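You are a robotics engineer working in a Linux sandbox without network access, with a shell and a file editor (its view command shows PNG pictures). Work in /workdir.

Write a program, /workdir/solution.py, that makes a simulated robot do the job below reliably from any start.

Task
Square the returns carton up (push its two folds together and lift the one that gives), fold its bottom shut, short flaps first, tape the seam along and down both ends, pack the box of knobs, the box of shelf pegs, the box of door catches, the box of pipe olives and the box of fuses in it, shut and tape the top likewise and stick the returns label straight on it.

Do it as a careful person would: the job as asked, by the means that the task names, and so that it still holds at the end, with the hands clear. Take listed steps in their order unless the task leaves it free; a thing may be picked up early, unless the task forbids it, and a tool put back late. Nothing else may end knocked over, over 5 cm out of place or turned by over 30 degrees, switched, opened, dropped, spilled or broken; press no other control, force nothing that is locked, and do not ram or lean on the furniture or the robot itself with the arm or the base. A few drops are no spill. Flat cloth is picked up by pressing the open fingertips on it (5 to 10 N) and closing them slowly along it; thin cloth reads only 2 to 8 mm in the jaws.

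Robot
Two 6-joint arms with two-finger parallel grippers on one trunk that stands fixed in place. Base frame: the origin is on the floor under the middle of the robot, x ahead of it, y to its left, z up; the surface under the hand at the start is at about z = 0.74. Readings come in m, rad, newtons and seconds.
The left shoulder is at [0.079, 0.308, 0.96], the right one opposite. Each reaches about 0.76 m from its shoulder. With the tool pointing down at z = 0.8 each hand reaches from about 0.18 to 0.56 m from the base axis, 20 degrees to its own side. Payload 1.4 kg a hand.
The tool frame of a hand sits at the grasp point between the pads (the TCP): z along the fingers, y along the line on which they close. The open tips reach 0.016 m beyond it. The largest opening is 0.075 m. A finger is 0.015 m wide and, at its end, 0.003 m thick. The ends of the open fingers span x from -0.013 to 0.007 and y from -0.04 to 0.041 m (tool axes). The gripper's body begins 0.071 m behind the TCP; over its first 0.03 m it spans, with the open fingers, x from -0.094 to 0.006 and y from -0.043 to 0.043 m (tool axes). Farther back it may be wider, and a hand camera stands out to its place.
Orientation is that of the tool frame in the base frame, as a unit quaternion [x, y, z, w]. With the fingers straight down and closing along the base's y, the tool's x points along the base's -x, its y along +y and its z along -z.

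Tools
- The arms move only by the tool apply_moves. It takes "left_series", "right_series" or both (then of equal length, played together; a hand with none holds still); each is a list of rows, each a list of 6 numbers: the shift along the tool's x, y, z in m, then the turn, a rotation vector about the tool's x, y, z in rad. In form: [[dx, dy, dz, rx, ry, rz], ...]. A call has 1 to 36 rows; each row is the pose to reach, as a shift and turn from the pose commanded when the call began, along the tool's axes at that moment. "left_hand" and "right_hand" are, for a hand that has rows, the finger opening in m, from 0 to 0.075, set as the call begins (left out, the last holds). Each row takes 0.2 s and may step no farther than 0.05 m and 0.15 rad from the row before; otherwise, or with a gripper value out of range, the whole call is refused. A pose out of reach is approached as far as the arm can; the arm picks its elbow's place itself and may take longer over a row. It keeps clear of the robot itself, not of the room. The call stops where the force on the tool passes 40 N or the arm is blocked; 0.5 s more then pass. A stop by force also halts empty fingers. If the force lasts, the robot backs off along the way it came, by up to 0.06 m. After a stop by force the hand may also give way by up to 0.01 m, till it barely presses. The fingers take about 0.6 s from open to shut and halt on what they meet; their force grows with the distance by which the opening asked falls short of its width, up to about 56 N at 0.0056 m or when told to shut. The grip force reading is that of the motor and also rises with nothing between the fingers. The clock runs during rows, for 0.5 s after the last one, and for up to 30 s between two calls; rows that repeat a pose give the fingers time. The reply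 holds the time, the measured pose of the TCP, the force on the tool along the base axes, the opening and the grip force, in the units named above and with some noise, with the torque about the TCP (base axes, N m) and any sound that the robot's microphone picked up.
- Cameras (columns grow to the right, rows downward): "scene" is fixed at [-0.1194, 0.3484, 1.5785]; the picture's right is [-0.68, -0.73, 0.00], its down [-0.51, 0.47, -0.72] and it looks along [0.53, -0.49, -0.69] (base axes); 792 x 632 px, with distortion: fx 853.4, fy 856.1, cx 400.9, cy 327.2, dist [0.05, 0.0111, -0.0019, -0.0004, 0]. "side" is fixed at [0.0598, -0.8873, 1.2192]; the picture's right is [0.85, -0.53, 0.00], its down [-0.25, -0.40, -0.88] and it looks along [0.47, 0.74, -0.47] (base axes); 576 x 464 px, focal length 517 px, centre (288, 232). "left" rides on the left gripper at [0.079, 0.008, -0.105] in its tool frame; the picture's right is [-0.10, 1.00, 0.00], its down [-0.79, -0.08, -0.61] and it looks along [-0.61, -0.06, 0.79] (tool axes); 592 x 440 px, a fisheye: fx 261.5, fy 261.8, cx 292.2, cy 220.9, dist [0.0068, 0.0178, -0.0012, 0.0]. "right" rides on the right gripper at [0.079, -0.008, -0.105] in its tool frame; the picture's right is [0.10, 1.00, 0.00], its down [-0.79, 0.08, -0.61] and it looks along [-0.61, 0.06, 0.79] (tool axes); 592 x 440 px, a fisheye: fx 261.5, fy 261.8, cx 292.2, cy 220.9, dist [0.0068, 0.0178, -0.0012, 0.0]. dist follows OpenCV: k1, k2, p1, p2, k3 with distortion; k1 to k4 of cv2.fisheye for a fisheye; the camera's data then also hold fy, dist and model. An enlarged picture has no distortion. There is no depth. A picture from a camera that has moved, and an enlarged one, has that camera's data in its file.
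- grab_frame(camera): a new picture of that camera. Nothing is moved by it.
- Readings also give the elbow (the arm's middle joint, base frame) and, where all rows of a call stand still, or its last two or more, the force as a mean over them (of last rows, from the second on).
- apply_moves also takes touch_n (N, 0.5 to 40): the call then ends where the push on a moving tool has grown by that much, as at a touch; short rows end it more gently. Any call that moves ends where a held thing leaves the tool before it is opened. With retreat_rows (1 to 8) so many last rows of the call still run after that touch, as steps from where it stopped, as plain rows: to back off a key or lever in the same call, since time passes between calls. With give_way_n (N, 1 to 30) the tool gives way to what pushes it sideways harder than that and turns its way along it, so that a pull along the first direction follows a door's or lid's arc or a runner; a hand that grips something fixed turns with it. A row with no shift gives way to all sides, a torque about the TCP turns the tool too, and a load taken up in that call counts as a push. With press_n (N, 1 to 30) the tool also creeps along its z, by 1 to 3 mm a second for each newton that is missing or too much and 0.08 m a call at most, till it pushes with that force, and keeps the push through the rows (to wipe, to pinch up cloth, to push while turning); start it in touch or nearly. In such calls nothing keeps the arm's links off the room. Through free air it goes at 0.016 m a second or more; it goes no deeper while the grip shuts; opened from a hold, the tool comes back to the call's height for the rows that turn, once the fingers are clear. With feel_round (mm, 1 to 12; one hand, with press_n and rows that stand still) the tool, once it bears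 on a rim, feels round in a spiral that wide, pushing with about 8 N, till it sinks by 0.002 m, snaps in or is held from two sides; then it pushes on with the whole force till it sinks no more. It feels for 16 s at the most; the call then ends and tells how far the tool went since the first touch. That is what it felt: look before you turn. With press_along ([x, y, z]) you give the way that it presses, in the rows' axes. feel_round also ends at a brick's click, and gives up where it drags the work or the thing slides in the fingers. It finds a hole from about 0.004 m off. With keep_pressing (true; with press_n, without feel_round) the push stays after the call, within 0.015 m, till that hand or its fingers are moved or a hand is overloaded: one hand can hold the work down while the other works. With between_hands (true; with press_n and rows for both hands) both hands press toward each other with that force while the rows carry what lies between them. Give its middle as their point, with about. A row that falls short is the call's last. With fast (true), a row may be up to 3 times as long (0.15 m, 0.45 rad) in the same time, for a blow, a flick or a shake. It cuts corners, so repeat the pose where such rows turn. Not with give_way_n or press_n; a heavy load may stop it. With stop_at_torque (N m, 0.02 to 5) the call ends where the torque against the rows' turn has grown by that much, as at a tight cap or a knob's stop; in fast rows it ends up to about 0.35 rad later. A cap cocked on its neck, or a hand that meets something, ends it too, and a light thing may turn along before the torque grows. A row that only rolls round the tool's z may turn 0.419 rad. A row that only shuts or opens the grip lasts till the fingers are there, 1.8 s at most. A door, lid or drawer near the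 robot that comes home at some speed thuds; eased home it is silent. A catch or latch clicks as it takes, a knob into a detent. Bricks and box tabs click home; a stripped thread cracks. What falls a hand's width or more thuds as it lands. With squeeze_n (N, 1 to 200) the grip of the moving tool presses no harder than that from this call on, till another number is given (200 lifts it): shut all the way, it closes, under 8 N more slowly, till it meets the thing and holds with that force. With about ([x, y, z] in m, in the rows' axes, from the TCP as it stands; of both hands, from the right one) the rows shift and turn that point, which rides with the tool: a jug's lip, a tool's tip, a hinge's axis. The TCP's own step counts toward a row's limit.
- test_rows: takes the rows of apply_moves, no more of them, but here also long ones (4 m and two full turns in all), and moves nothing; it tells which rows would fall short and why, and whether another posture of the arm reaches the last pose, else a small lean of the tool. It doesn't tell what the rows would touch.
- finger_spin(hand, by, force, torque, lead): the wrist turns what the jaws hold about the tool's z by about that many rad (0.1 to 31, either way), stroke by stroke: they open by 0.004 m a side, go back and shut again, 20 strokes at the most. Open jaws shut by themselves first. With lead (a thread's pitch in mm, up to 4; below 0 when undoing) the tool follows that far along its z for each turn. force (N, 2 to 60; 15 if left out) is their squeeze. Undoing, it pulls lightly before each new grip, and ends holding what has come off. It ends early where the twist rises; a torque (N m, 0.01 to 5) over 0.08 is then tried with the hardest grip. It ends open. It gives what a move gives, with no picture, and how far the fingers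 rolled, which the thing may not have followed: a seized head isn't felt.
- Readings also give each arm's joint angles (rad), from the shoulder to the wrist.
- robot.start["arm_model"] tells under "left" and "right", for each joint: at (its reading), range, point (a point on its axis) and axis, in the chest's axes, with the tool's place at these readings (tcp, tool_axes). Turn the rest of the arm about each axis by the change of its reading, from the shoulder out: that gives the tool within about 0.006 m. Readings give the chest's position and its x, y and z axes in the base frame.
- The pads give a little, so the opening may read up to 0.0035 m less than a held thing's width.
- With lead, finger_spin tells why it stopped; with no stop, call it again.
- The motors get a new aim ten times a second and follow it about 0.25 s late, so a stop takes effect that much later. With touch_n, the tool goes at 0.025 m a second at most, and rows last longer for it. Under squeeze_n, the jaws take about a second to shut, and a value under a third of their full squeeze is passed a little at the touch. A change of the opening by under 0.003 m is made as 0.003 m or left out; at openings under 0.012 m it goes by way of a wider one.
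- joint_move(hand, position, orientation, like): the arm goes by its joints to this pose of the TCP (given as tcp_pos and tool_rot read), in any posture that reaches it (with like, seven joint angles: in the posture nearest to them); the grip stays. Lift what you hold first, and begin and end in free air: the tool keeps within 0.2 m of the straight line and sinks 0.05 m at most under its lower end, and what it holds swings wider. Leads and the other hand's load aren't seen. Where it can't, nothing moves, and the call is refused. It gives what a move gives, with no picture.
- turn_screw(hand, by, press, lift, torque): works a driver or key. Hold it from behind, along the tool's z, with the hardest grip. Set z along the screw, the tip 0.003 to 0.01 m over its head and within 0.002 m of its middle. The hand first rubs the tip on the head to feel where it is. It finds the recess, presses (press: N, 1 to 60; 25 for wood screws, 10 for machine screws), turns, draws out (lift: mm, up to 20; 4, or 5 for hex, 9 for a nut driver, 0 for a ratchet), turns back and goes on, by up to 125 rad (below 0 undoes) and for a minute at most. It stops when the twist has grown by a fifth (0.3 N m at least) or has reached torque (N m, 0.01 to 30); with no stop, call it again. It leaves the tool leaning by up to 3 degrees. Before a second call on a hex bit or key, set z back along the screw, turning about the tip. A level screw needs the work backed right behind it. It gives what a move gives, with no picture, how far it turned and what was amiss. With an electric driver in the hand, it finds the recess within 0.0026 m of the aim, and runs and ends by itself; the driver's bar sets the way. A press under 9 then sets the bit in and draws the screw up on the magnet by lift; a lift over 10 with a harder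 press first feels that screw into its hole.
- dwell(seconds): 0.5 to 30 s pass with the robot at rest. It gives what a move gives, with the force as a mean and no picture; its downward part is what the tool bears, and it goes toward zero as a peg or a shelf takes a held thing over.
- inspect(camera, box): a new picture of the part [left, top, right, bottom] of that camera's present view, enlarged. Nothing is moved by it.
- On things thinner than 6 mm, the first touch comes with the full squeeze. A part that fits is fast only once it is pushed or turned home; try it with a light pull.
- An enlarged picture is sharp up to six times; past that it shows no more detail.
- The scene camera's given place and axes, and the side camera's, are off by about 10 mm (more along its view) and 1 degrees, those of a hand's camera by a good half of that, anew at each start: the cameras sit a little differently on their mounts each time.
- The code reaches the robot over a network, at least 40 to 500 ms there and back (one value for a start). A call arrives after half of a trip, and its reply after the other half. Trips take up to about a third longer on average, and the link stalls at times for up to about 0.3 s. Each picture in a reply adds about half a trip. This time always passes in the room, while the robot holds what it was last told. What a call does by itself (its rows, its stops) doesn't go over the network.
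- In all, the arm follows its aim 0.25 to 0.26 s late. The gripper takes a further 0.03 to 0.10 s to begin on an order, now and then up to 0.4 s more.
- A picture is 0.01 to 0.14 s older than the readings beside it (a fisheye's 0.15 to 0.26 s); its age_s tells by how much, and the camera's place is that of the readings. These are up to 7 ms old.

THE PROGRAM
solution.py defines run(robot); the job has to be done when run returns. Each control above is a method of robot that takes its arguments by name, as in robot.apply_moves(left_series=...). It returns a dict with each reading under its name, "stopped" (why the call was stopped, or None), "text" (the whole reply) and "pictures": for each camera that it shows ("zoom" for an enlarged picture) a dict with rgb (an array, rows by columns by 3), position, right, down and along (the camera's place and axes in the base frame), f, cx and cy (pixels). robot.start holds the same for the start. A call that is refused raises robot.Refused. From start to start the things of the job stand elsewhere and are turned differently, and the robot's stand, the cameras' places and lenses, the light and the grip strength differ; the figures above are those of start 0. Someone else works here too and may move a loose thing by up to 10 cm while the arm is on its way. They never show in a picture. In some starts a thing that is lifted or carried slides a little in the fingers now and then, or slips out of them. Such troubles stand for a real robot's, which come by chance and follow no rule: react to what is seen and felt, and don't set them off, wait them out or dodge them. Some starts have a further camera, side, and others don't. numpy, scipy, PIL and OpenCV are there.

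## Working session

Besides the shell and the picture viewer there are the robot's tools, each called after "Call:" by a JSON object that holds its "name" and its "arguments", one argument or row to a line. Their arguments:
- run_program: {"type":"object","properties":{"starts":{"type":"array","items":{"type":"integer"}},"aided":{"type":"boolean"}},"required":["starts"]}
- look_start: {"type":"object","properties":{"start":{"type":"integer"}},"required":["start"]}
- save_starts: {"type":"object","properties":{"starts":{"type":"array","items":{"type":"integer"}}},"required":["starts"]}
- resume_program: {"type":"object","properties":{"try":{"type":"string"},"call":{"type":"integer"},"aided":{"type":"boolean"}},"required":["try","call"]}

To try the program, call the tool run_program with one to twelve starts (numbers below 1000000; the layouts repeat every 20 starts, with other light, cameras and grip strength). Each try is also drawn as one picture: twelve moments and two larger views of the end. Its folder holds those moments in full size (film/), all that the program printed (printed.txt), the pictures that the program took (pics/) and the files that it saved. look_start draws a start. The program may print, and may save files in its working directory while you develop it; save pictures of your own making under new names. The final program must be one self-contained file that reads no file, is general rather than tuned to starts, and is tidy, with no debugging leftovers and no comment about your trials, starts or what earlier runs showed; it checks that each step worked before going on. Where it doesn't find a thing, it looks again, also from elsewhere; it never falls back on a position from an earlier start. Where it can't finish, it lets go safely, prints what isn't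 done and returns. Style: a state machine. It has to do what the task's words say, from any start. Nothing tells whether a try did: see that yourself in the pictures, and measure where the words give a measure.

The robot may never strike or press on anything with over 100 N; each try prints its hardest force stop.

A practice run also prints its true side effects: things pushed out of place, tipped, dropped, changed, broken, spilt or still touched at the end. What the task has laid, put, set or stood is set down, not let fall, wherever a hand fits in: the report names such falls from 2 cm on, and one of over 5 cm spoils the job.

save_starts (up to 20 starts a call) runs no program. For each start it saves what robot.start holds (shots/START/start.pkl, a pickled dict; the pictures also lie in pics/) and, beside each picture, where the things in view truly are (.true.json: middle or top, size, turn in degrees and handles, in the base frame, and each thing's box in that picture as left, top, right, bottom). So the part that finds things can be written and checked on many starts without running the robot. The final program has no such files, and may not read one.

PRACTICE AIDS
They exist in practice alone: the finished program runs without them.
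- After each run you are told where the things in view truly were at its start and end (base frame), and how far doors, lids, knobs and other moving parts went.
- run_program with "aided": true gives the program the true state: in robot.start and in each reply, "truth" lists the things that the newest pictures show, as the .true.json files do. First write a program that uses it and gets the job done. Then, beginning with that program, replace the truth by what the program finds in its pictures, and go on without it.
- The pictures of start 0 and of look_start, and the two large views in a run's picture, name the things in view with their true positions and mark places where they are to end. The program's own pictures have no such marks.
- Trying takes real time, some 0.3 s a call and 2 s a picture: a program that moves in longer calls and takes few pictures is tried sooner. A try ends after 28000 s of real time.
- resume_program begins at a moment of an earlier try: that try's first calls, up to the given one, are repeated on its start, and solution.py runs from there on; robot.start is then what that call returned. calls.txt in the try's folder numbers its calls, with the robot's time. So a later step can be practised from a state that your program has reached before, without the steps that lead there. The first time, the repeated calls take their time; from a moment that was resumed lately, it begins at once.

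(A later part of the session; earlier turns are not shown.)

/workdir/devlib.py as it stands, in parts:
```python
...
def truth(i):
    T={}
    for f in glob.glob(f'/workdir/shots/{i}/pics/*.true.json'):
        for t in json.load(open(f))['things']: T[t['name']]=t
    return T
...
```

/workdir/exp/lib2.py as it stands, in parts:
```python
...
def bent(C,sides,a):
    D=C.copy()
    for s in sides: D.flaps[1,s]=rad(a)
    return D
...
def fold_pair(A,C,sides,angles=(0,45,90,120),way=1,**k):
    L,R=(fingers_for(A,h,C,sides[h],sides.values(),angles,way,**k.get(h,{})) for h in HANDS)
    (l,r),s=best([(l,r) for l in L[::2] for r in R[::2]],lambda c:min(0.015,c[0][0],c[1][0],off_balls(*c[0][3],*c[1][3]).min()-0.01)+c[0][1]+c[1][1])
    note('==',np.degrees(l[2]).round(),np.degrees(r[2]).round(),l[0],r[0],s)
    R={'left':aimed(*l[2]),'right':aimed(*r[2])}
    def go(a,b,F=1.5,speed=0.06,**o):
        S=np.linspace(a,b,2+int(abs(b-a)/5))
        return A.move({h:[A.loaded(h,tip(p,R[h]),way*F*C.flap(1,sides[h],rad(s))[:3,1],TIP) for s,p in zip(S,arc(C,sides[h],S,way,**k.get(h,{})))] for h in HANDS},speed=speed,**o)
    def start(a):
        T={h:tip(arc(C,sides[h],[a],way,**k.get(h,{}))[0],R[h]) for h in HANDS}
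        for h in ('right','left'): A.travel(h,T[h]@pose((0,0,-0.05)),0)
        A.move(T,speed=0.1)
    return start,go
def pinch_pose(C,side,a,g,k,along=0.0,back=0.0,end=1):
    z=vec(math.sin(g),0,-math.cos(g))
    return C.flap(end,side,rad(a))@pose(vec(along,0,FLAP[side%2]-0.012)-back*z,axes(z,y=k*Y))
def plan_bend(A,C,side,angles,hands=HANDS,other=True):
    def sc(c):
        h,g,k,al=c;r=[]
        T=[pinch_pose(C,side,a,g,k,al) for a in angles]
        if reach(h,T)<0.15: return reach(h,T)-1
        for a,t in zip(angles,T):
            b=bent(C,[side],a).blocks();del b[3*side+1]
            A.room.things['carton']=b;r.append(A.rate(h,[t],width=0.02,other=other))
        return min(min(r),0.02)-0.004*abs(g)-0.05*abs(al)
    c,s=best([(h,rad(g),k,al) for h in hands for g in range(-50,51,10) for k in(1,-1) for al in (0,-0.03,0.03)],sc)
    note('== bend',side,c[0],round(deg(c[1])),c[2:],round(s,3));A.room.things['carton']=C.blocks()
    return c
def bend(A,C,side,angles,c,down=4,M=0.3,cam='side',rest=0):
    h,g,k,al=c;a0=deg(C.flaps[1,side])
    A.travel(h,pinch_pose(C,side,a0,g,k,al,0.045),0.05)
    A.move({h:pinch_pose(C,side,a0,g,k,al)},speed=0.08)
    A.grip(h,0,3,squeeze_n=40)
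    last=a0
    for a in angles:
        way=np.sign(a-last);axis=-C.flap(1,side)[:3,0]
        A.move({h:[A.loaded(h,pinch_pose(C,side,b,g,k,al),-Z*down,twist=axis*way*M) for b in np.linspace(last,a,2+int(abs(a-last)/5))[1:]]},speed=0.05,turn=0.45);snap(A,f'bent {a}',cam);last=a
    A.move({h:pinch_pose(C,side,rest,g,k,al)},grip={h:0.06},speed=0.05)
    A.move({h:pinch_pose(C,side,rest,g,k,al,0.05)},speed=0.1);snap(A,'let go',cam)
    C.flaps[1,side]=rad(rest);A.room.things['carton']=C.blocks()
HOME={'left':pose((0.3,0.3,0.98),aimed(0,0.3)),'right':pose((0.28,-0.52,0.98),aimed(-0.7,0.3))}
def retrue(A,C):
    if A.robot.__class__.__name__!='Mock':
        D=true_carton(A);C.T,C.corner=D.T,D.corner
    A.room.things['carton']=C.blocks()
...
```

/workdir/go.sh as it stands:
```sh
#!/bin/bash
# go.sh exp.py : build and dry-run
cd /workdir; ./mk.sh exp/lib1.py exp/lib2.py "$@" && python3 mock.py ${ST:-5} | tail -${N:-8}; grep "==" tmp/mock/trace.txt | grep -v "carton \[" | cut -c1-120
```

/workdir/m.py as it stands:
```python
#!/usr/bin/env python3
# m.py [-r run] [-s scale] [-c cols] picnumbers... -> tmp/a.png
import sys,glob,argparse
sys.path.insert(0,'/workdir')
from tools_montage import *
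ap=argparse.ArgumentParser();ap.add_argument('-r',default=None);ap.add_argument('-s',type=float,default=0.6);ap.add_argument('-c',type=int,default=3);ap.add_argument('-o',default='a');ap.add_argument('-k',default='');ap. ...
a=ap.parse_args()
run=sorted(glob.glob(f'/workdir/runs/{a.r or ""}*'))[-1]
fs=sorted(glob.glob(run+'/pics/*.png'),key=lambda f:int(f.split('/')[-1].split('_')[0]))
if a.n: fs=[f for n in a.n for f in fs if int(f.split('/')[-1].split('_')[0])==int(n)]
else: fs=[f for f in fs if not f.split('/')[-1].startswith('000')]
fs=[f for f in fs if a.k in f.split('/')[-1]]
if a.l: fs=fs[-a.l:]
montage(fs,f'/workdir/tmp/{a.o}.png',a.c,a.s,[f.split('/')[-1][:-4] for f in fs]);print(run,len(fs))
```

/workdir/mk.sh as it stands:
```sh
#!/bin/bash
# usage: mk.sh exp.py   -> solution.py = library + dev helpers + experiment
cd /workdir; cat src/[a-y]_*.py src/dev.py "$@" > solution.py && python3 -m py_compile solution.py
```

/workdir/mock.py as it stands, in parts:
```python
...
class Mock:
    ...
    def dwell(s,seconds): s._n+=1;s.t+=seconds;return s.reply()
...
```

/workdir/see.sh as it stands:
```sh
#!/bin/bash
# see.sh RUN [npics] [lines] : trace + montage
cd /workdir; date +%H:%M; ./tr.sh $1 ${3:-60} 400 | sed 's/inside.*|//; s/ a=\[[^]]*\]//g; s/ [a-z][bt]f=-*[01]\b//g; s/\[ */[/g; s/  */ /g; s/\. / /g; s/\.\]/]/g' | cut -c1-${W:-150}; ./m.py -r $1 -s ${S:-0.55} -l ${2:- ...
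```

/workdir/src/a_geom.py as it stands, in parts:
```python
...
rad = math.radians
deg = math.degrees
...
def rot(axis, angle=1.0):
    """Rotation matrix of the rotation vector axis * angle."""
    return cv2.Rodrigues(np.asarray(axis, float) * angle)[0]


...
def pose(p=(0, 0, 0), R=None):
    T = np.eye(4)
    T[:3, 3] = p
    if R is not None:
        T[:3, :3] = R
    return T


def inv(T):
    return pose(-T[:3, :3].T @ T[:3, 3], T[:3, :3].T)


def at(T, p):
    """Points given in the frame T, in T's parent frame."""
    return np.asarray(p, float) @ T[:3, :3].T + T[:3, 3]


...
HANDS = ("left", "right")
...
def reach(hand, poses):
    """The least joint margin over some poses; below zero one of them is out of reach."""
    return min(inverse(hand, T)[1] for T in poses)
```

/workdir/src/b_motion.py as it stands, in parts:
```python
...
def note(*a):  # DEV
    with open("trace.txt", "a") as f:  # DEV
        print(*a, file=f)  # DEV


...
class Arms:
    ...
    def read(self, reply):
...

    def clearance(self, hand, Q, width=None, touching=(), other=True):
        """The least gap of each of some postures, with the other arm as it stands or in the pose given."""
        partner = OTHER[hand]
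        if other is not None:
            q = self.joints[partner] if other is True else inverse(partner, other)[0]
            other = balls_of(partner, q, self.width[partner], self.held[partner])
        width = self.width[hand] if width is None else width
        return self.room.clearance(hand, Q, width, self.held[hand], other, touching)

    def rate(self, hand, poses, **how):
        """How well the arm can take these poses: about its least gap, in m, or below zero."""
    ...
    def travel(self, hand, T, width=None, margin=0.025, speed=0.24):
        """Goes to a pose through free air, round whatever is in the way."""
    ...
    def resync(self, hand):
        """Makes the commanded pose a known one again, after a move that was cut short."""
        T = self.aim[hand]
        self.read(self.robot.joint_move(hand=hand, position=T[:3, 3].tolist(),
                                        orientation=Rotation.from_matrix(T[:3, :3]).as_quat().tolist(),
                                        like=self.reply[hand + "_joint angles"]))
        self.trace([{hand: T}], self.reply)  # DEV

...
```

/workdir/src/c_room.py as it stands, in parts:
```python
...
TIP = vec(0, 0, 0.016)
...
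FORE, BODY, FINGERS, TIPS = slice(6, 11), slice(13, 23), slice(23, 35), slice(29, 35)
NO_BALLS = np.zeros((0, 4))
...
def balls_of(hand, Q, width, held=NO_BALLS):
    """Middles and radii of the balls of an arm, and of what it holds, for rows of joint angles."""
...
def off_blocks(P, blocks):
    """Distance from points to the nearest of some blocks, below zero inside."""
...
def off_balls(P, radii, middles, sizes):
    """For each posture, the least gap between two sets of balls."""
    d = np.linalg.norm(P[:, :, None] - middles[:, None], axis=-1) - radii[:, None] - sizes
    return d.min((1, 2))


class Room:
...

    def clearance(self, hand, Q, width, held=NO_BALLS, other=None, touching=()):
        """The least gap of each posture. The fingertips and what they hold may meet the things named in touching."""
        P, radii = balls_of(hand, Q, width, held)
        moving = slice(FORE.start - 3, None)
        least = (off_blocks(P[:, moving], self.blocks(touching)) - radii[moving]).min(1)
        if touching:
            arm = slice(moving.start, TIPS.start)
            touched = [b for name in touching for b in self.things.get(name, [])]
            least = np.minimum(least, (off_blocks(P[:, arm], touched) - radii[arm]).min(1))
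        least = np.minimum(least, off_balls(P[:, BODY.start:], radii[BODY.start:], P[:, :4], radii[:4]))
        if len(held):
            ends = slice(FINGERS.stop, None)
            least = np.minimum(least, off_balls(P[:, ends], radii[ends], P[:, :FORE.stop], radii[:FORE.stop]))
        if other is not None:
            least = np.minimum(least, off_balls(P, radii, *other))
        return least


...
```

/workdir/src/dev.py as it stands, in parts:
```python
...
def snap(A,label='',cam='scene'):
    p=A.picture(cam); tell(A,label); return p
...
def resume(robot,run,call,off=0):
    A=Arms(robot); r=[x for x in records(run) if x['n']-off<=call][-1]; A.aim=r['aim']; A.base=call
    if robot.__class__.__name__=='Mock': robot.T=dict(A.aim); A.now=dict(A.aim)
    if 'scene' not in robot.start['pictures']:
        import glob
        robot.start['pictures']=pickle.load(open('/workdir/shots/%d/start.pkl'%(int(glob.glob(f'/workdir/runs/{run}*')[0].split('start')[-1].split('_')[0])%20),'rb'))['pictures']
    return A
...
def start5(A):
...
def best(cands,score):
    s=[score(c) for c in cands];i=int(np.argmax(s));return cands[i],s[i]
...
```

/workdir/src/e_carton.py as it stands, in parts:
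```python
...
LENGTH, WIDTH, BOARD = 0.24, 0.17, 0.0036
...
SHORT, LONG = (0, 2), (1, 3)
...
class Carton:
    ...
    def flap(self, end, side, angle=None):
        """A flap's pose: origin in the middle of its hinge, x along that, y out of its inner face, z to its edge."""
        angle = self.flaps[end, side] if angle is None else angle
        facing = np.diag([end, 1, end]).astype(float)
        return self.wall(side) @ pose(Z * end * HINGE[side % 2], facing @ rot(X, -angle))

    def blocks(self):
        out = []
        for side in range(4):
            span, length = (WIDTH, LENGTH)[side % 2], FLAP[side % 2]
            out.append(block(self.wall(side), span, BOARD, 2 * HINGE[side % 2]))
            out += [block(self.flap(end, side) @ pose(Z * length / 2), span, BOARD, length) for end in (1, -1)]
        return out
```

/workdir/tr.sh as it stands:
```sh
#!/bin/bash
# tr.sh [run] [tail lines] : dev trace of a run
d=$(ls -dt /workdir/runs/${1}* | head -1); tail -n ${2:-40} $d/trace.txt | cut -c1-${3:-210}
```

```bash
cd /workdir; W=230 ./see.sh 026 4 14
```

```text
12:26
 [83] t=169.6 r p=[0.265 -0.253 1.042] e=[-1 -2 2] F=[-0 -0 -0] w=0.0
 [84] t=173.8 l p=[0.485 -0.069 1.024] e=[2 4 2] F=[-4 2 -2] w=0.0
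 [85] t=175.1 l p=[0.475 -0.113 1.004] e=[-1 3 7] F=[1 -1 2] w=0.0 r p=[0.297 -0.252 1.005] e=[-1 -1 3] F=[0 0 1] w=0.0
 [86] t=177.7 l p=[0.456 -0.132 0.978] e=[47 20 3] F=[7 3 2] w=0.0 r p=[0.33 -0.23 1 ] e=[-14 -18 -1] F=[-7 -5 6] w=0.0
== 30 [87] carton [0.323, -0.243, 0.876] yaw -52.0 tilt 90 bbf=12 fbf=20 bw=90 lbf=83 rbf=83 lw=90 rw=90 btf=2
 [88] t=179.8 l p=[0.461 -0.134 0.963] e=[69 20 32] F=[7 7 5] w=0.0 r p=[0.327 -0.234 0.966] e=[-21 -31 4] F=[-10 -8 12] w=0.0
== 60 [89] carton [0.326, -0.24, 0.876] yaw -52.0 tilt 90 fbf=21 bbf=17 bw=90 rbf=83 lbf=83 rw=90 lw=90 ftf=-4 btf=6
 [90] t=181.8 l p=[0.468 -0.133 0.956] e=[69 12 66] F=[7 10 10] w=0.0 r p=[0.326 -0.235 0.94 ] e=[-11 -27 23] F=[-12 -6 23] w=0.0
== 90 [91] carton [0.332, -0.236, 0.876] yaw -52.0 tilt 90 bbf=21 fbf=14 bw=90 rbf=83 lbf=83 ftf=-8 rw=90 lw=90 btf=10
 [92] t=184.6 l p=[0.475 -0.132 0.954] e=[93 -11 108] F=[3 0 3] w=0.0 r p=[0.316 -0.245 0.924] e=[6 -28 29] F=[-1 -3 -1] w=0.0 | stopped: row 5 the arm was blocked; the 
== 90 hard [93] carton [0.333, -0.246, 0.877] yaw -49.0 tilt 90 bbf=20 fbf=17 bw=90 rbf=84 lbf=83 lw=90 rw=90 btf=2
 [95] t=194.0 l p=[0.46 -0.128 0.994] e=[21 16 2] F=[-1 4 -2] w=0.0 r p=[0.314 -0.227 0.98 ] e=[-21 -5 -17] F=[-3 -2 -2] w=0.0
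== back [96] carton [0.324, -0.235, 0.88] yaw -55.0 tilt 91 fbf=10 bbf=16 bw=90 lbf=82 rbf=82 lw=90 rw=90
== later [98] carton [0.325, -0.234, 0.879] yaw -55.0 tilt 91 fbf=10 bbf=16 bw=90 lbf=82 rbf=82 lw=90 rw=90
```

View /workdir/tmp/a.png

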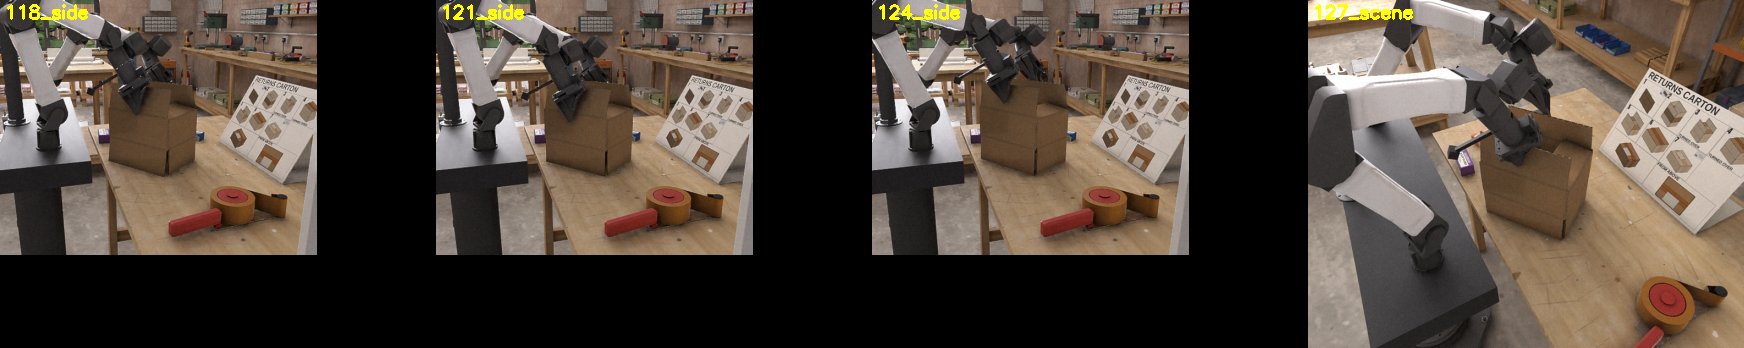

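```bash
cd /workdir
python3 - <<'EOF'
s=open('exp/lib2.py').read()
s=s.replace("    return start,go\n","""    def angle():
        r=np.mean([k.get(h,{}).get('r',0.06) for h in HANDS])
        P=np.mean([at(inv(C.flap(1,sides[h],0))@A.now[h],TIP) for h in HANDS],0)
        return deg(math.atan2(P[1],P[2])+math.atan(0.004/r)),math.hypot(P[1],P[2])
    def push(to,F=5,step=15):
        a=last=angle()[0]
        for i in range(14):
            b=min(to,a+step)
            go(max(a,min(last,b)),b,F,speed=0.08);a,r=angle();last=b
            note(f'   push to {b:.0f} F={F:.1f} -> {a:.0f} r={r:.3f}')
            if a>to-4: break
            F=np.clip(F+0.7*14*rad(b-a),0,12)
        return F
    return start,go,push
""")
open('exp/lib2.py','w').write(s)
EOF
cat > exp/e19.py <<'EOF'
def run(robot):
    A=resume(robot,'025',79); start5(A);A.resync('right')
    C=Carton(pose((0.391,-0.190,0.876),rot(Z,rad(-52))),rad(88));C=bent(C,SHORT,82)
    A.room.things['carton']=C.blocks()
    A.travel('right',HOME['right']);A.travel('left',HOME['left'])
    start,go,push=fold_pair(A,C,{'right':3,'left':1},(-5,30,60,90),left=dict(r=0.07),right=dict(r=0.07))
    start(-12)
    go(-12,0,2)
    F=push(30,6);snap(A,'30','side')
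    if robot.__class__.__name__!='Mock' and A.truth['returns carton front bottom flap']['now']<12: return
    F=push(60,F);snap(A,'60','side')
    F=push(90,F);snap(A,'90','side')
    go(90,90,F+3);snap(A,'90 hard','side');robot.dwell(seconds=5)
    go(90,30,0);snap(A,'back','side');robot.dwell(seconds=3);snap(A,'later','scene')
EOF
./go.sh exp/e19.py
```

```text
sim time 36.5 calls 20
== [-100.   60.   30.] [ 20.  40. 120.] 0.01628851534552723 0.014986509178083971 0.016930949814601658
```

Call:
{"name": "resume_program", "arguments": {
  "try": "025_start5",
  "call": 79,
  "aided": true
}}

```text
start 5: the program ran to its end; ended at 208 s after 29 calls; force stops 0; side effects: none; picture: runs/027_start5/film.png
truly, at the start (base frame, m): returns carton middle [0.425, -0.195, 0.742], turned -90.0 degrees; box of knobs middle [0.269, 0.078, 0.758], turned -95.0 degrees; returns carton inside top [0.38, -0.195, 0.828], turned -90.0 degrees; box of shelf pegs middle [0.381, 0.075, 0.755], turned -163.0 degrees; box of door catches middle [0.388, 0.18, 0.757], turned 10.0 degrees; box of pipe olives middle [0.635, -0.014, 0.756], turned 130.0 degrees; box of fuses middle [0.55, -0.007, 0.754], turned 2.0 degrees; returns label middle [0.53, 0.105, 0.815], turned -90.0 degrees; returns carton left bottom flap middle [0.335, -0.16, 0.749], turned to 0.0 degrees (shut 90.0, open 0.0); returns carton front bottom flap middle [0.331, -0.195, 0.742], turned to 0.0 degrees (shut 90.0, open 0.0); returns carton left wall middle [0.425, -0.16, 0.749], turned to 2.0 degrees (shut 90.0, open 0.0); returns carton back bottom flap middle [0.331, -0.365, 0.752], turned to 0.0 degrees (shut 90.0, open 0.0); returns carton right bottom flap middle [0.335,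 -0.4, 0.745], turned to -0.0 degrees (shut 90.0, open 0.0); returns carton back wall middle [0.425, -0.365, 0.752], turned to 178.0 degrees (shut 90.0, open 0.0); returns carton left top flap middle [0.515, -0.16, 0.749], turned to 0.0 degrees (shut 90.0, open 0.0); returns carton front top flap middle [0.519, -0.195, 0.742], turned to 0.0 degrees (shut 90.0, open 0.0)
truly, at the end (base frame, m): returns carton middle [0.383, -0.201, 0.876], turned -49.0 degrees; box of knobs middle [0.269, 0.078, 0.758], turned -95.0 degrees; returns carton inside top [0.448, -0.144, 0.921], turned -49.0 degrees; box of shelf pegs middle [0.381, 0.075, 0.755], turned -163.0 degrees; box of door catches middle [0.388, 0.18, 0.757], turned 10.0 degrees; returns label middle [0.53, 0.105, 0.815], turned -90.0 degrees; returns carton front bottom flap middle [0.39, -0.196, 0.969], turned to 11.7 degrees (shut 90.0, open 0.0); returns carton back bottom flap middle [0.495, -0.104, 0.962], turned to 35.9 degrees (shut 90.0, open 0.0); returns carton left bottom flap middle [0.397, -0.085, 0.926], turned to 85.7 degrees (shut 90.0, open 0.0); returns carton right bottom flap middle [0.5, -0.204, 0.926], turned to 86.2 degrees (shut 90.0, open 0.0); returns carton back wall middle [0.514, -0.088, 0.876], turned to 90.3 degrees (shut 90.0, open 0.0); returns carton left wall middle [0.369, -0.053, 0.876], turned to 89.7 degrees (shut 90.0, open 0.0); returns carton right wall middle [0.529, -0.236, 0.876], turned to 89.7 degrees (shut 90.0, open 0.0); returns carton front top flap middle [0.379, -0.205, 0.783], turned to -7.1 degrees (shut 90.0, open 0.0); returns carton back top flap middle [0.51, -0.091, 0.782], turned to 7.6 degrees (shut 90.0, open 0.0); returns carton left top flap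 middle [0.369, -0.053, 0.786], turned to -0.0 degrees (shut 90.0, open 0.0)
truly, parts that move: returns carton left bottom flap turns from 90 (shut) to 0 (open) degrees: 0 at the start, 0 to 101.8 on the way, 85.7 at the end; returns carton front bottom flap turns from 90 (shut) to 0 (open) degrees: 0 at the start, -1.5 to 40.4 on the way, 11.7 at the end; returns carton left wall turns from 90 (shut) to 0 (open) degrees: 2 at the start, 2 to 90.8 on the way, 89.7 at the end; returns carton back bottom flap turns from 90 (shut) to 0 (open) degrees: 0 at the start, -1.5 to 70.2 on the way, 35.9 at the end; returns carton right bottom flap turns from 90 (shut) to 0 (open) degrees: -0 at the start, -0 to 88.3 on the way, 86.2 at the end; returns carton back wall turns from 90 (shut) to 0 (open) degrees: 178 at the start, 89.2 to 178 on the way, 90.3 at the end; returns carton left top flap turns from 90 (shut) to 0 (open) degrees: 0 at the start, 0 to 0 on the way, -0 at the end; returns carton front top flap turns from 90 (shut) to 0 (open) degrees: 0 at the start, -18.1 to 0.7 on the way, -7.1 at the end
```

```bash
cd /workdir; W=230 ./see.sh 027 4 34
```

```text
12:30
 [85] t=175.0 l p=[0.476 -0.112 1.01 ] e=[-1 3 8] F=[0 0 1] w=0.0 r p=[0.297 -0.256 1.01 ] e=[-1 -2 4] F=[0 -2 1] w=0.0
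 [86] t=176.5 l p=[0.464 -0.124 0.996] e=[11 7 -10] F=[2 1 0] w=0.0 r p=[0.308 -0.246 1.007] e=[-6 -2 -7] F=[-3 -0 -1] w=0.0
 [87] t=178.2 l p=[0.452 -0.133 1 ] e=[38 17 4] F=[6 4 2] w=0.0 r p=[0.316 -0.235 0.999] e=[-16 -5 -18] F=[-7 -4 0] w=0.0
 push to 15 F=6.0 -> 12 r=0.063
 [88] t=179.5 l p=[0.453 -0.136 0.997] e=[52 19 17] F=[9 5 4] w=0.0 r p=[0.32 -0.228 0.988] e=[-19 -7 -17] F=[-10 -5 3] w=0.0
 push to 27 F=6.4 -> 17 r=0.057
 [89] t=180.6 l p=[0.452 -0.136 0.996] e=[64 21 25] F=[7 7 4] w=0.0 r p=[0.321 -0.227 0.987] e=[-20 -9 -14] F=[-11 -8 6] w=0.0
 push to 30 F=8.2 -> 18 r=0.056
 [90] t=181.6 l p=[0.451 -0.136 0.995] e=[75 23 31] F=[7 7 5] w=0.0 r p=[0.322 -0.226 0.987] e=[-20 -9 -14] F=[-11 -7 7] w=0.0
 push to 30 F=10.2 -> 20 r=0.056
 [91] t=182.5 l p=[0.449 -0.137 0.994] e=[84 23 35] F=[7 8 4] w=0.0 r p=[0.322 -0.226 0.986] e=[-21 -11 -15] F=[-11 -7 7] w=0.0
 push to 30 F=12.0 -> 21 r=0.056
 [92] t=183.6 l p=[0.448 -0.138 0.994] e=[83 22 34] F=[9 8 4] w=0.0 r p=[0.322 -0.226 0.986] e=[-21 -10 -16] F=[-10 -6 4] w=0.0
 push to 30 F=12.0 -> 22 r=0.055
 [93] t=184.6 l p=[0.446 -0.139 0.993] e=[81 21 34] F=[9 7 3] w=0.0 r p=[0.322 -0.226 0.985] e=[-21 -10 -16] F=[-10 -6 5] w=0.0
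 push to 30 F=12.0 -> 23 r=0.055
 [94] t=185.5 l p=[0.444 -0.141 0.992] e=[79 20 33] F=[8 6 3] w=0.0 r p=[0.322 -0.226 0.985] e=[-21 -10 -16] F=[-10 -6 4] w=0.0
 push to 30 F=12.0 -> 25 r=0.055
 [95] t=186.5 l p=[0.442 -0.142 0.992] e=[77 18 32] F=[8 5 3] w=0.0 r p=[0.322 -0.226 0.984] e=[-21 -10 -17] F=[-9 -6 4] w=0.0
 push to 30 F=12.0 -> 26 r=0.055
== 30 [96] carton [0.325, -0.235, 0.876] yaw -55.0 tilt 90 fbf=25 bbf=32 bw=90 lbf=85 rbf=85 lw=90 rw=90 btf=2
 [97] t=188.2 l p=[0.419 -0.152 0.964] e=[59 4 28] F=[8 1 4] w=0.0 r p=[0.331 -0.218 0.978] e=[-11 -6 -0] F=[-6 -5 6] w=0.0
 push to 41 F=12.0 -> 53 r=0.052
 [98] t=189.5 l p=[0.37 -0.158 0.923] e=[1 -8 15] F=[1 -1 2] w=0.0 r p=[0.338 -0.211 0.95 ] e=[-0 -1 5] F=[-2 -1 5] w=0.0
 push to 60 F=10.0 -> 94 r=0.066
== 60 [99] carton [0.356, -0.213, 0.876] yaw -52.0 tilt 90 fbf=12 lbf=96 lw=90 bbf=37 rbf=86 bw=90 ftf=-2 rw=90 btf=2
 [100] t=191.8 l p=[0.402 -0.148 0.901] e=[17 -16 41] F=[1 -1 8] w=0.0 r p=[0.356 -0.198 0.94 ] e=[34 16 52] F=[-6 -4 16] w=0.0
 push to 90 F=10.0 -> 109 r=0.064
== 90 [101] carton [0.377, -0.197, 0.873] yaw -52.0 tilt 90 fbf=7 lbf=102 bbf=47 rbf=87 lw=90 bw=90 ftf=-18 rw=90 btf=18
 [102] t=193.4 l p=[0.402 -0.148 0.9 ] e=[26 -29 61] F=[2 -1 10] w=0.0 r p=[0.354 -0.198 0.938] e=[49 20 64] F=[-5 -3 17] w=0.0
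== 90 hard [103] carton [0.377, -0.197, 0.873] yaw -52.0 tilt 90 fbf=7 lbf=102 bbf=47 rbf=87 lw=90 bw=90 ftf=-18 rw=90 btf=18
 [105] t=203.7 l p=[0.435 -0.146 0.999] e=[-2 0 2] F=[-4 3 -2] w=0.0 r p=[0.337 -0.224 0.996] e=[-0 0 -6] F=[-1 1 -2] w=0.0
== back [106] carton [0.383, -0.201, 0.876] yaw -49.0 tilt 90 fbf=12 bbf=36 lbf=86 rbf=86 bw=90 lw=90 rw=90 ftf=-7 btf=8
== later [108] carton [0.383, -0.201, 0.876] yaw -49.0 tilt 90 fbf=12 bbf=36 lbf=86 rbf=86 bw=90 lw=90 rw=90 ftf=-7 btf=8
```

```bash
cd /workdir
cat > exp/e20.py <<'EOF'
def run(robot):
    A=resume(robot,'025',79); start5(A);A.resync('right')
    C=Carton(pose((0.395,-0.197,0.876),rot(Z,rad(-52))),rad(85));C=bent(C,SHORT,20)
    A.room.things['carton']=C.blocks()
    start,go,push=fold_pair(A,C,{'right':0,'left':2},(10,45,90,130),left=dict(r=0.065),right=dict(r=0.065))
    for t in (0.5,10,25):
        go(50,135,4,speed=0.1);robot.dwell(seconds=t);snap(A,f'135 {t}','side')
        go(135,50,0,speed=0.1);snap(A,'back','scene');robot.dwell(seconds=3);snap(A,'later','scene')
    C=Carton(pose((0.391,-0.190,0.876),rot(Z,rad(-52))),rad(88));retrue(A,C);C=bent(C,SHORT,88)
    A.room.things['carton']=C.blocks()
    A.travel('right',HOME['right']);A.travel('left',HOME['left'])
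    start,go,push=fold_pair(A,C,{'right':3,'left':1},(-5,30,60,90),left=dict(r=0.072),right=dict(r=0.072))
    start(-12)
    go(-12,0,2)
    F=push(30,6);snap(A,'30','side')
    if robot.__class__.__name__!='Mock' and A.truth['returns carton front bottom flap']['now']<12: return
    F=push(60,F);snap(A,'60','side')
    F=push(90,F);snap(A,'90','side')
    go(90,90,F+3);snap(A,'90 hard','side');robot.dwell(seconds=5)
    go(90,30,0);snap(A,'back','side');robot.dwell(seconds=3);snap(A,'later','scene')
EOF
./go.sh exp/e20.py
```

```text
sim time 93.2 calls 41
== [-60.  40. -30.] [ 40.  20. -60.] 0.0021529012491880786 0.007932023514810656 0.0031103965044138424
== [-80.  50. -90.] [ 0. 60. 60.] 0.017669640341045845 0.016350208197694005 0.014773918990871437
```

Call:
{"name": "resume_program", "arguments": {
  "try": "025_start5",
  "call": 79,
  "aided": true
}}

```text
start 5: the program ran to its end; ended at 252 s after 34 calls; force stops 0; side effects: rt carton front bottom is still touched; rt carton back bottom is still touched; picture: runs/028_start5/film.png
truly, at the start (base frame, m): returns carton middle [0.425, -0.195, 0.742], turned -90.0 degrees; box of knobs middle [0.269, 0.078, 0.758], turned -95.0 degrees; returns carton inside top [0.38, -0.195, 0.828], turned -90.0 degrees; box of shelf pegs middle [0.381, 0.075, 0.755], turned -163.0 degrees; box of door catches middle [0.388, 0.18, 0.757], turned 10.0 degrees; box of pipe olives middle [0.635, -0.014, 0.756], turned 130.0 degrees; box of fuses middle [0.55, -0.007, 0.754], turned 2.0 degrees; returns label middle [0.53, 0.105, 0.815], turned -90.0 degrees; returns carton left bottom flap middle [0.335, -0.16, 0.749], turned to 0.0 degrees (shut 90.0, open 0.0); returns carton front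 bottom flap middle [0.331, -0.195, 0.742], turned to 0.0 degrees (shut 90.0, open 0.0); returns carton left wall middle [0.425, -0.16, 0.749], turned to 2.0 degrees (shut 90.0, open 0.0); returns carton back bottom flap middle [0.331, -0.365, 0.752], turned to 0.0 degrees (shut 90.0, open 0.0); returns carton right bottom flap middle [0.335, -0.4, 0.745], turned to -0.0 degrees (shut 90.0, open 0.0); returns carton back wall middle [0.425, -0.365, 0.752], turned to 178.0 degrees (shut 90.0, open 0.0); returns carton left top flap middle [0.515, -0.16, 0.749], turned to 0.0 degrees (shut 90.0, open 0.0); returns carton front top flap middle [0.519, -0.195, 0.742], turned to 0.0 degrees (shut 90.0, open 0.0)
truly, at the end (base frame, m): returns carton middle [0.346, -0.231, 0.876], turned -52.0 degrees; box of knobs middle [0.269, 0.078, 0.758], turned -95.0 degrees; returns carton inside top [0.414, -0.177, 0.921], turned -52.0 degrees; box of shelf pegs middle [0.381, 0.075, 0.755], turned -163.0 degrees; box of door catches middle [0.388, 0.18, 0.757], turned 10.0 degrees; box of pipe olives middle [0.635, -0.014, 0.756], turned 130.0 degrees; returns label middle [0.53, 0.105, 0.815], turned -90.0 degrees; returns carton front bottom flap middle [0.348, -0.229, 0.97], turned to 3.4 degrees (shut 90.0, open 0.0); returns carton back bottom flap middle [0.46, -0.149, 0.955], turned to 49.5 degrees (shut 90.0, open 0.0); returns carton left bottom flap middle [0.366, -0.118, 0.927], turned to 85.4 degrees (shut 90.0, open 0.0); returns carton right bottom flap middle [0.466, -0.24, 0.924], turned to 88.8 degrees (shut 90.0, open 0.0); returns carton back wall middle [0.486, -0.128, 0.876], turned to 92.2 degrees (shut 90.0, open 0.0); returns carton left wall middle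 [0.341, -0.084, 0.876], turned to 87.8 degrees (shut 90.0, open 0.0); returns carton right wall middle [0.491, -0.275, 0.876], turned to 87.8 degrees (shut 90.0, open 0.0); returns carton front top flap middle [0.344, -0.232, 0.783], turned to -2.5 degrees (shut 90.0, open 0.0); returns carton back top flap middle [0.485, -0.129, 0.783], turned to 1.8 degrees (shut 90.0, open 0.0)
truly, parts that move: returns carton left bottom flap turns from 90 (shut) to 0 (open) degrees: 0 at the start, 0 to 135.7 on the way, 85.4 at the end; returns carton front bottom flap turns from 90 (shut) to 0 (open) degrees: 0 at the start, -1.5 to 13.3 on the way, 3.4 at the end; returns carton left wall turns from 90 (shut) to 0 (open) degrees: 2 at the start, 2 to 89.3 on the way, 87.8 at the end; returns carton back bottom flap turns from 90 (shut) to 0 (open) degrees: 0 at the start, -1.5 to 49.5 on the way, 49.5 at the end; returns carton right bottom flap turns from 90 (shut) to 0 (open) degrees: -0 at the start, -0 to 144.5 on the way, 88.8 at the end; returns carton back wall turns from 90 (shut) to 0 (open) degrees: 178 at the start, 90.7 to 178 on the way, 92.2 at the end; returns carton left top flap turns from 90 (shut) to 0 (open) degrees: 0 at the start, 0 to 0 on the way, 0 at the end; returns carton front top flap turns from 90 (shut) to 0 (open) degrees: 0 at the start, -3.4 to 0.7 on the way, -2.5 at the end
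```

```bash
cd /workdir; W=230 ./see.sh 028 4 74 | grep -v "^ \[" 
```

```text
12:36
== [-60 40 -30] [40 20 -60] 0.0021529012491880786 0.007932023514810656 0.0031103965044138424
== 135 0.5 [83] carton [0.321, -0.24, 0.876] yaw -52.0 tilt 90 lbf=136 rbf=144 rw=87 lw=87 bw=93 fbf=-2 bbf=-2 btf=2
== back [85] carton [0.326, -0.245, 0.876] yaw -51.0 tilt 90 lbf=82 rbf=86 lw=88 rw=88 fbf=-2 bbf=-2 bw=92 btf=2
== later [87] carton [0.326, -0.245, 0.876] yaw -51.0 tilt 90 lbf=82 rbf=86 lw=88 rw=88 fbf=-2 bbf=-2 bw=92 btf=2
== 135 10 [90] carton [0.329, -0.244, 0.876] yaw -50.0 tilt 90 lbf=135 rbf=142 lw=87 rw=87 bw=93 btf=2
== back [92] carton [0.333, -0.249, 0.876] yaw -50.0 tilt 90 lbf=82 rbf=86 lw=88 rw=88 bw=92
== later [94] carton [0.333, -0.249, 0.876] yaw -50.0 tilt 90 lbf=82 rbf=86 lw=88 rw=88 bw=92
== 135 25 [97] carton [0.334, -0.248, 0.876] yaw -49.0 tilt 90 lbf=134 rbf=140 lw=87 rw=87 bw=93
== back [99] carton [0.336, -0.25, 0.876] yaw -49.0 tilt 90 lbf=82 rbf=86 lw=88 rw=88 bw=92
== later [101] carton [0.336, -0.25, 0.876] yaw -49.0 tilt 90 lbf=82 rbf=86 lw=88 rw=88 bw=92
== [-80 50 -90] [20 60 60] 0.018171160240278622 0.018141031120267985 0.015186131605654333
 push to 14 F=6.0 -> 11 r=0.063
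 push to 26 F=6.7 -> 17 r=0.059
 push to 30 F=8.1 -> 19 r=0.056
 push to 30 F=10.0 -> 22 r=0.057
 push to 30 F=11.5 -> 32 r=0.060
== 30 [113] carton [0.346, -0.231, 0.876] yaw -52.0 tilt 90 fbf=3 bbf=49 lbf=85 rbf=89 bw=92 lw=88 rw=88 ftf=-3 btf=2
```

```bash
cd /workdir
cat > exp/e21.py <<'EOF'
def run(robot):
    A=resume(robot,'025',79); start5(A);A.resync('right')
    C=Carton(pose((0.395,-0.197,0.876),rot(Z,rad(-52))),rad(85));C=bent(C,SHORT,20)
    A.room.things['carton']=C.blocks()
    start,go,push=fold_pair(A,C,{'right':0,'left':2},(10,45,90,130),left=dict(r=0.065),right=dict(r=0.065))
    go(50,140,4,speed=0.1);go(140,146,7);robot.dwell(seconds=1.5);snap(A,f'146','side')
    go(140,50,0,speed=0.1);snap(A,'back','scene')
    C=Carton(pose((0.391,-0.190,0.876),rot(Z,rad(-52))),rad(88));retrue(A,C);C=bent(C,SHORT,88)
    A.room.things['carton']=C.blocks()
    A.travel('right',HOME['right']);A.travel('left',HOME['left'])
    for s in (1,3):
        c=plan_bend(A,C,s,(0,25,50));bend(A,C,s,(25,52),c,rest=35,down=5,M=0.45);retrue(A,C);A.travel(c[0],HOME[c[0]])
    start,go,push=fold_pair(A,C,{'right':3,'left':1},(15,40,60,90),left=dict(r=0.068),right=dict(r=0.068))
    start(10)
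    go(10,55,4);snap(A,'55','side')
    go(55,90,5);snap(A,'90','side')
    go(90,90,8);snap(A,'90 hard','side');robot.dwell(seconds=2)
    go(90,30,0);snap(A,'back','side');robot.dwell(seconds=1);snap(A,'later','scene')
EOF
./go.sh exp/e21.py
```

```text
!!!!!! REACH call 11 {'right': (-0.03, 2, array([ 0.78,  0.62,  1.05,  1.57,  0.69, -1.42]))}
sim time 73.69999999999997 calls 47
== [-60.  40. -30.] [ 40.  20. -60.] 0.0021529012491880786 0.007932023514810656 0.0031103965044138424
== bend 1 right -40 (1, 0) 0.006
== bend 3 left 40 (1, -0.03) -0.017
== [-100.   60.   30.] [ 0. 50. 60.] 0.024300694632995855 0.02890353531560385 0.019000000000000003
```

```bash
cd /workdir; python3 - <<'EOF'
s=open('src/c_room.py').read()
old=s[s.index("    def clearance(self, hand, Q, width, held=NO_BALLS"):s.index("        least = np.minimum(least, off_balls(P[:, BODY.start:]")]
new='''    def clearance(self, hand, Q, width, held=NO_BALLS, other=None, touching=(), gripping=()):
        """The least gap of each posture. The fingertips and what they hold may meet the things named in
        touching, the whole fingers those named in gripping."""
        P, radii = balls_of(hand, Q, width, held)
        first = FORE.start - 3
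        least = (off_blocks(P[:, first:], self.blocks((*touching, *gripping))) - radii[first:]).min(1)
        for names, part in ((touching, slice(first, TIPS.start)), (gripping, slice(first, FINGERS.start))):
            met = [b for name in names for b in self.things.get(name, [])]
            least = np.minimum(least, (off_blocks(P[:, part], met) - radii[part]).min(1))
'''
s=s.replace(old,new);open('src/c_room.py','w').write(s)
s=open('src/b_motion.py').read()
s=s.replace("def clearance(self, hand, Q, width=None, touching=(), other=True):","def clearance(self, hand, Q, width=None, other=True, **exempt):").replace("self.held[hand], other, touching)","self.held[hand], other, **exempt)")
open('src/b_motion.py','w').write(s)
s=open('exp/lib2.py').read()
old=s[s.index("def plan_bend"):s.index("def bend(")]
new='''def plan_bend(A,C,side,angles,hands=HANDS,other=True):
    half=(WIDTH,LENGTH)[side%2]/2-0.02
    def sc(c):
        h,g,k,al=c;r=[]
        T=[pinch_pose(C,side,a,g,k,al) for a in angles];B=[pinch_pose(C,side,a,g,k,al,0.05) for a in (angles[0],0.6*angles[-1])]
        if reach(h,T+B)<0.12: return reach(h,T+B)-1
        for a,t in zip(angles,T):
            b=bent(C,[side],a).blocks();A.room.things['flap']=[b.pop(3*side+1)]
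            A.room.things['carton']=b;r.append(A.rate(h,[t],width=0.02,other=other,gripping=('flap',)))
        return min(min(r),0.02)-0.002*abs(g)-0.03*abs(al)
    c,s=best([(h,rad(g),k,al) for h in hands for g in range(-90,91,10) for k in(1,-1) for al in (0,-half/2,half/2,-np.sign(g)*half)],sc)
    note('== bend',side,c[0],round(deg(c[1])),c[2:],round(s,3));A.room.things['carton']=C.blocks();A.room.things.pop('flap',0)
    return c
'''
s=s.replace(old,new);open('exp/lib2.py','w').write(s)
EOF
./go.sh exp/e21.py
```

```text
sim time 73.29999999999998 calls 45
== [-60.  40. -30.] [ 40.  20. -60.] 0.0021529012491880786 0.007932023514810656 0.0031103965044138424
== bend 1 left -80 (-1, np.float64(0.09999999999999999)) 0.014
== bend 3 left 90 (1, np.float64(-0.09999999999999999)) 0.014
== [-100.   60.   30.] [ 0. 50. 60.] 0.024300694632995855 0.02890353531560385 0.019000000000000003
```

```bash
cd /workdir; sed -i 's/plan_bend(A,C,s,(0,25,50));bend(A,C,s,(25,52),c,rest=35/plan_bend(A,C,s,(0,35,68));bend(A,C,s,(30,70),c,rest=42/; s/start(10)/start(25)/; s/go(10,55,4)/go(25,65,4)/; s/go(55,90,5)/go(65,90,5)/; s/(15,40,60,90)/(25,45,65,90)/' exp/e21.py; ./go.sh exp/e21.py
```

```text
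sim time 75.79999999999998 calls 46
== [-60.  40. -30.] [ 40.  20. -60.] 0.0021529012491880786 0.007932023514810656 0.0031103965044138424
== bend 1 left -80 (-1, np.float64(0.09999999999999999)) 0.001
== bend 3 left 90 (1, np.float64(-0.09999999999999999)) 0.001
== [-100.   50.   60.] [20. 40. 90.] 0.020771337636973766 0.025367678743219456 0.019000000000000003
```

Call:
{"name": "resume_program", "arguments": {
  "try": "025_start5",
  "call": 79,
  "aided": true
}}

```text
start 5: the program ran to its end; ended at 247 s after 45 calls; force stops 0; side effects: none; picture: runs/029_start5/film.png
truly, at the start (base frame, m): returns carton middle [0.425, -0.195, 0.742], turned -90.0 degrees; box of knobs middle [0.269, 0.078, 0.758], turned -95.0 degrees; returns carton inside top [0.38, -0.195, 0.828], turned -90.0 degrees; box of shelf pegs middle [0.381, 0.075, 0.755], turned -163.0 degrees; box of door catches middle [0.388, 0.18, 0.757], turned 10.0 degrees; box of pipe olives middle [0.635, -0.014, 0.756], turned 130.0 degrees; box of fuses middle [0.55, -0.007, 0.754], turned 2.0 degrees; returns label middle [0.53, 0.105, 0.815], turned -90.0 degrees; returns carton left bottom flap middle [0.335, -0.16, 0.749], turned to 0.0 degrees (shut 90.0, open 0.0); returns carton front bottom flap middle [0.331, -0.195, 0.742], turned to 0.0 degrees (shut 90.0, open 0.0); returns carton left wall middle [0.425, -0.16, 0.749], turned to 2.0 degrees (shut 90.0, open 0.0); returns carton back bottom flap middle [0.331, -0.365, 0.752], turned to 0.0 degrees (shut 90.0, open 0.0); returns carton right bottom flap middle [0.335, -0.4, 0.745], turned to -0.0 degrees (shut 90.0, open 0.0); returns carton back wall middle [0.425, -0.365, 0.752], turned to 178.0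 degrees (shut 90.0, open 0.0); returns carton left top flap middle [0.515, -0.16, 0.749], turned to 0.0 degrees (shut 90.0, open 0.0); returns carton front top flap middle [0.519, -0.195, 0.742], turned to 0.0 degrees (shut 90.0, open 0.0)
truly, at the end (base frame, m): returns carton middle [0.333, -0.238, 0.876], turned -52.0 degrees; box of knobs middle [0.269, 0.078, 0.758], turned -95.0 degrees; returns carton inside top [0.401, -0.185, 0.921], turned -52.0 degrees; box of shelf pegs middle [0.381, 0.075, 0.755], turned -163.0 degrees; box of door catches middle [0.388, 0.18, 0.757], turned 10.0 degrees; box of pipe olives middle [0.635, -0.014, 0.756], turned 130.0 degrees; returns label middle [0.53, 0.105, 0.815], turned -90.0 degrees; returns carton front bottom flap middle [0.36, -0.217, 0.954], turned to 52.3 degrees (shut 90.0, open 0.0); returns carton back bottom flap middle [0.447, -0.157, 0.954], turned to 52.3 degrees (shut 90.0, open 0.0); returns carton left bottom flap middle [0.354, -0.126, 0.924], turned to 88.8 degrees (shut 90.0, open 0.0); returns carton back wall middle [0.474, -0.136, 0.876], turned to 92.0 degrees (shut 90.0, open 0.0); returns carton right bottom flap middle [0.453, -0.249, 0.916], turned to 100.0 degrees (shut 90.0, open 0.0); returns carton left wall middle [0.329, -0.091, 0.876], turned to 88.0 degrees (shut 90.0, open 0.0); returns carton right wall middle [0.478, -0.283, 0.876], turned to 88.0 degrees (shut 90.0, open 0.0); returns carton front top flap middle [0.334, -0.237, 0.783], turned to 1.0 degrees (shut 90.0, open 0.0); returns carton back top flap middle [0.473, -0.136, 0.783], turned to 0.4 degrees (shut 90.0, open 0.0)
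truly, parts that move: returns carton left bottom flap turns from 90 (shut) to 0 (open) degrees: 0 at the start, 0 to 136.1 on the way, 88.8 at the end; returns carton front bottom flap turns from 90 (shut) to 0 (open) degrees: 0 at the start, -4.7 to 90.3 on the way, 52.3 at the end; returns carton left wall turns from 90 (shut) to 0 (open) degrees: 2 at the start, 2 to 89.6 on the way, 88 at the end; returns carton back bottom flap turns from 90 (shut) to 0 (open) degrees: 0 at the start, -1.5 to 90.3 on the way, 52.3 at the end; returns carton right bottom flap turns from 90 (shut) to 0 (open) degrees: -0 at the start, -0 to 170.2 on the way, 100 at the end; returns carton back wall turns from 90 (shut) to 0 (open) degrees: 178 at the start, 90.4 to 178 on the way, 92 at the end; returns carton left top flap turns from 90 (shut) to 0 (open) degrees: 0 at the start, 0 to 0 on the way, 0 at the end; returns carton front top flap turns from 90 (shut) to 0 (open) degrees: 0 at the start, -2.1 to 2.2 on the way, 1 at the end
```

```bash
cd /workdir; W=200 ./see.sh 029 12 74 | grep -v "^ \[" 
```

```text
12:43
== [-60 40 -30] [40 20 -60] 0.0021529012491880786 0.007932023514810656 0.0031103965044138424
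== 146 [84] carton [0.319, -0.237, 0.88] yaw -52.0 tilt 90 rbf=170 lbf=136 rw=87 lw=87 bw=93 fbf=-2 bbf=-2
== back [86] carton [0.32, -0.238, 0.876] yaw -52.0 tilt 90 lbf=82 rbf=100 lw=88 rw=88 bw=92
== bend 1 left -80 (-1, np.float64(0.09999999999999999)) 0.001
== bent 30 [93] carton [0.322, -0.234, 0.878] yaw -53.0 tilt 90 lbf=83 bbf=36 lw=88 bw=92 rbf=100 rw=88
== bent 70 [95] carton [0.322, -0.238, 0.879] yaw -52.0 tilt 90 lbf=88 lw=88 bbf=77 bw=92 rbf=100 rw=88
== let go [98] carton [0.321, -0.244, 0.876] yaw -52.0 tilt 90 lbf=88 lw=88 bbf=38 bw=92 rbf=100 ftf=2 rw=88
== bend 3 left 80 (1, np.float64(-0.09999999999999999)) 0.002
== bent 30 [104] carton [0.326, -0.242, 0.878] yaw -55.0 tilt 90 lbf=84 fbf=22 lw=90 bbf=29 rbf=100 bw=90 ftf=2 rw=90
== bent 70 [106] carton [0.331, -0.242, 0.877] yaw -52.0 tilt 90 lbf=88 lw=90 fbf=66 bbf=29 bw=90 rbf=100 ftf=2 rw=90
== let go [109] carton [0.334, -0.237, 0.876] yaw -52.0 tilt 90 lbf=88 lw=88 fbf=32 bbf=29 bw=92 rbf=100 rw=88
== [-100 60 30] [0 50 60] 0.024298736278208 0.028895150839652092 0.019000000000000003
== 55 [115] carton [0.337, -0.235, 0.876] yaw -52.0 tilt 90 fbf=75 bbf=74 lbf=89 bw=92 rbf=100 lw=88 rw=88 ftf=-2 btf=3
== 90 [117] carton [0.337, -0.235, 0.876] yaw -52.0 tilt 90 bbf=90 fbf=90 lbf=90 bw=92 rbf=100 lw=88 rw=88 btf=3 ftf=-2
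== 90 hard [119] carton [0.337, -0.235, 0.876] yaw -52.0 tilt 90 bbf=90 fbf=90 lbf=90 bw=92 rbf=100 lw=88 rw=88 btf=3 ftf=-2
== back [122] carton [0.333, -0.238, 0.876] yaw -52.0 tilt 90 fbf=52 bbf=52 lbf=89 bw=92 rbf=100 lw=88 rw=88
== later [124] carton [0.333, -0.238, 0.876] yaw -52.0 tilt 90 fbf=52 bbf=52 lbf=89 bw=92 rbf=100 lw=88 rw=88
```

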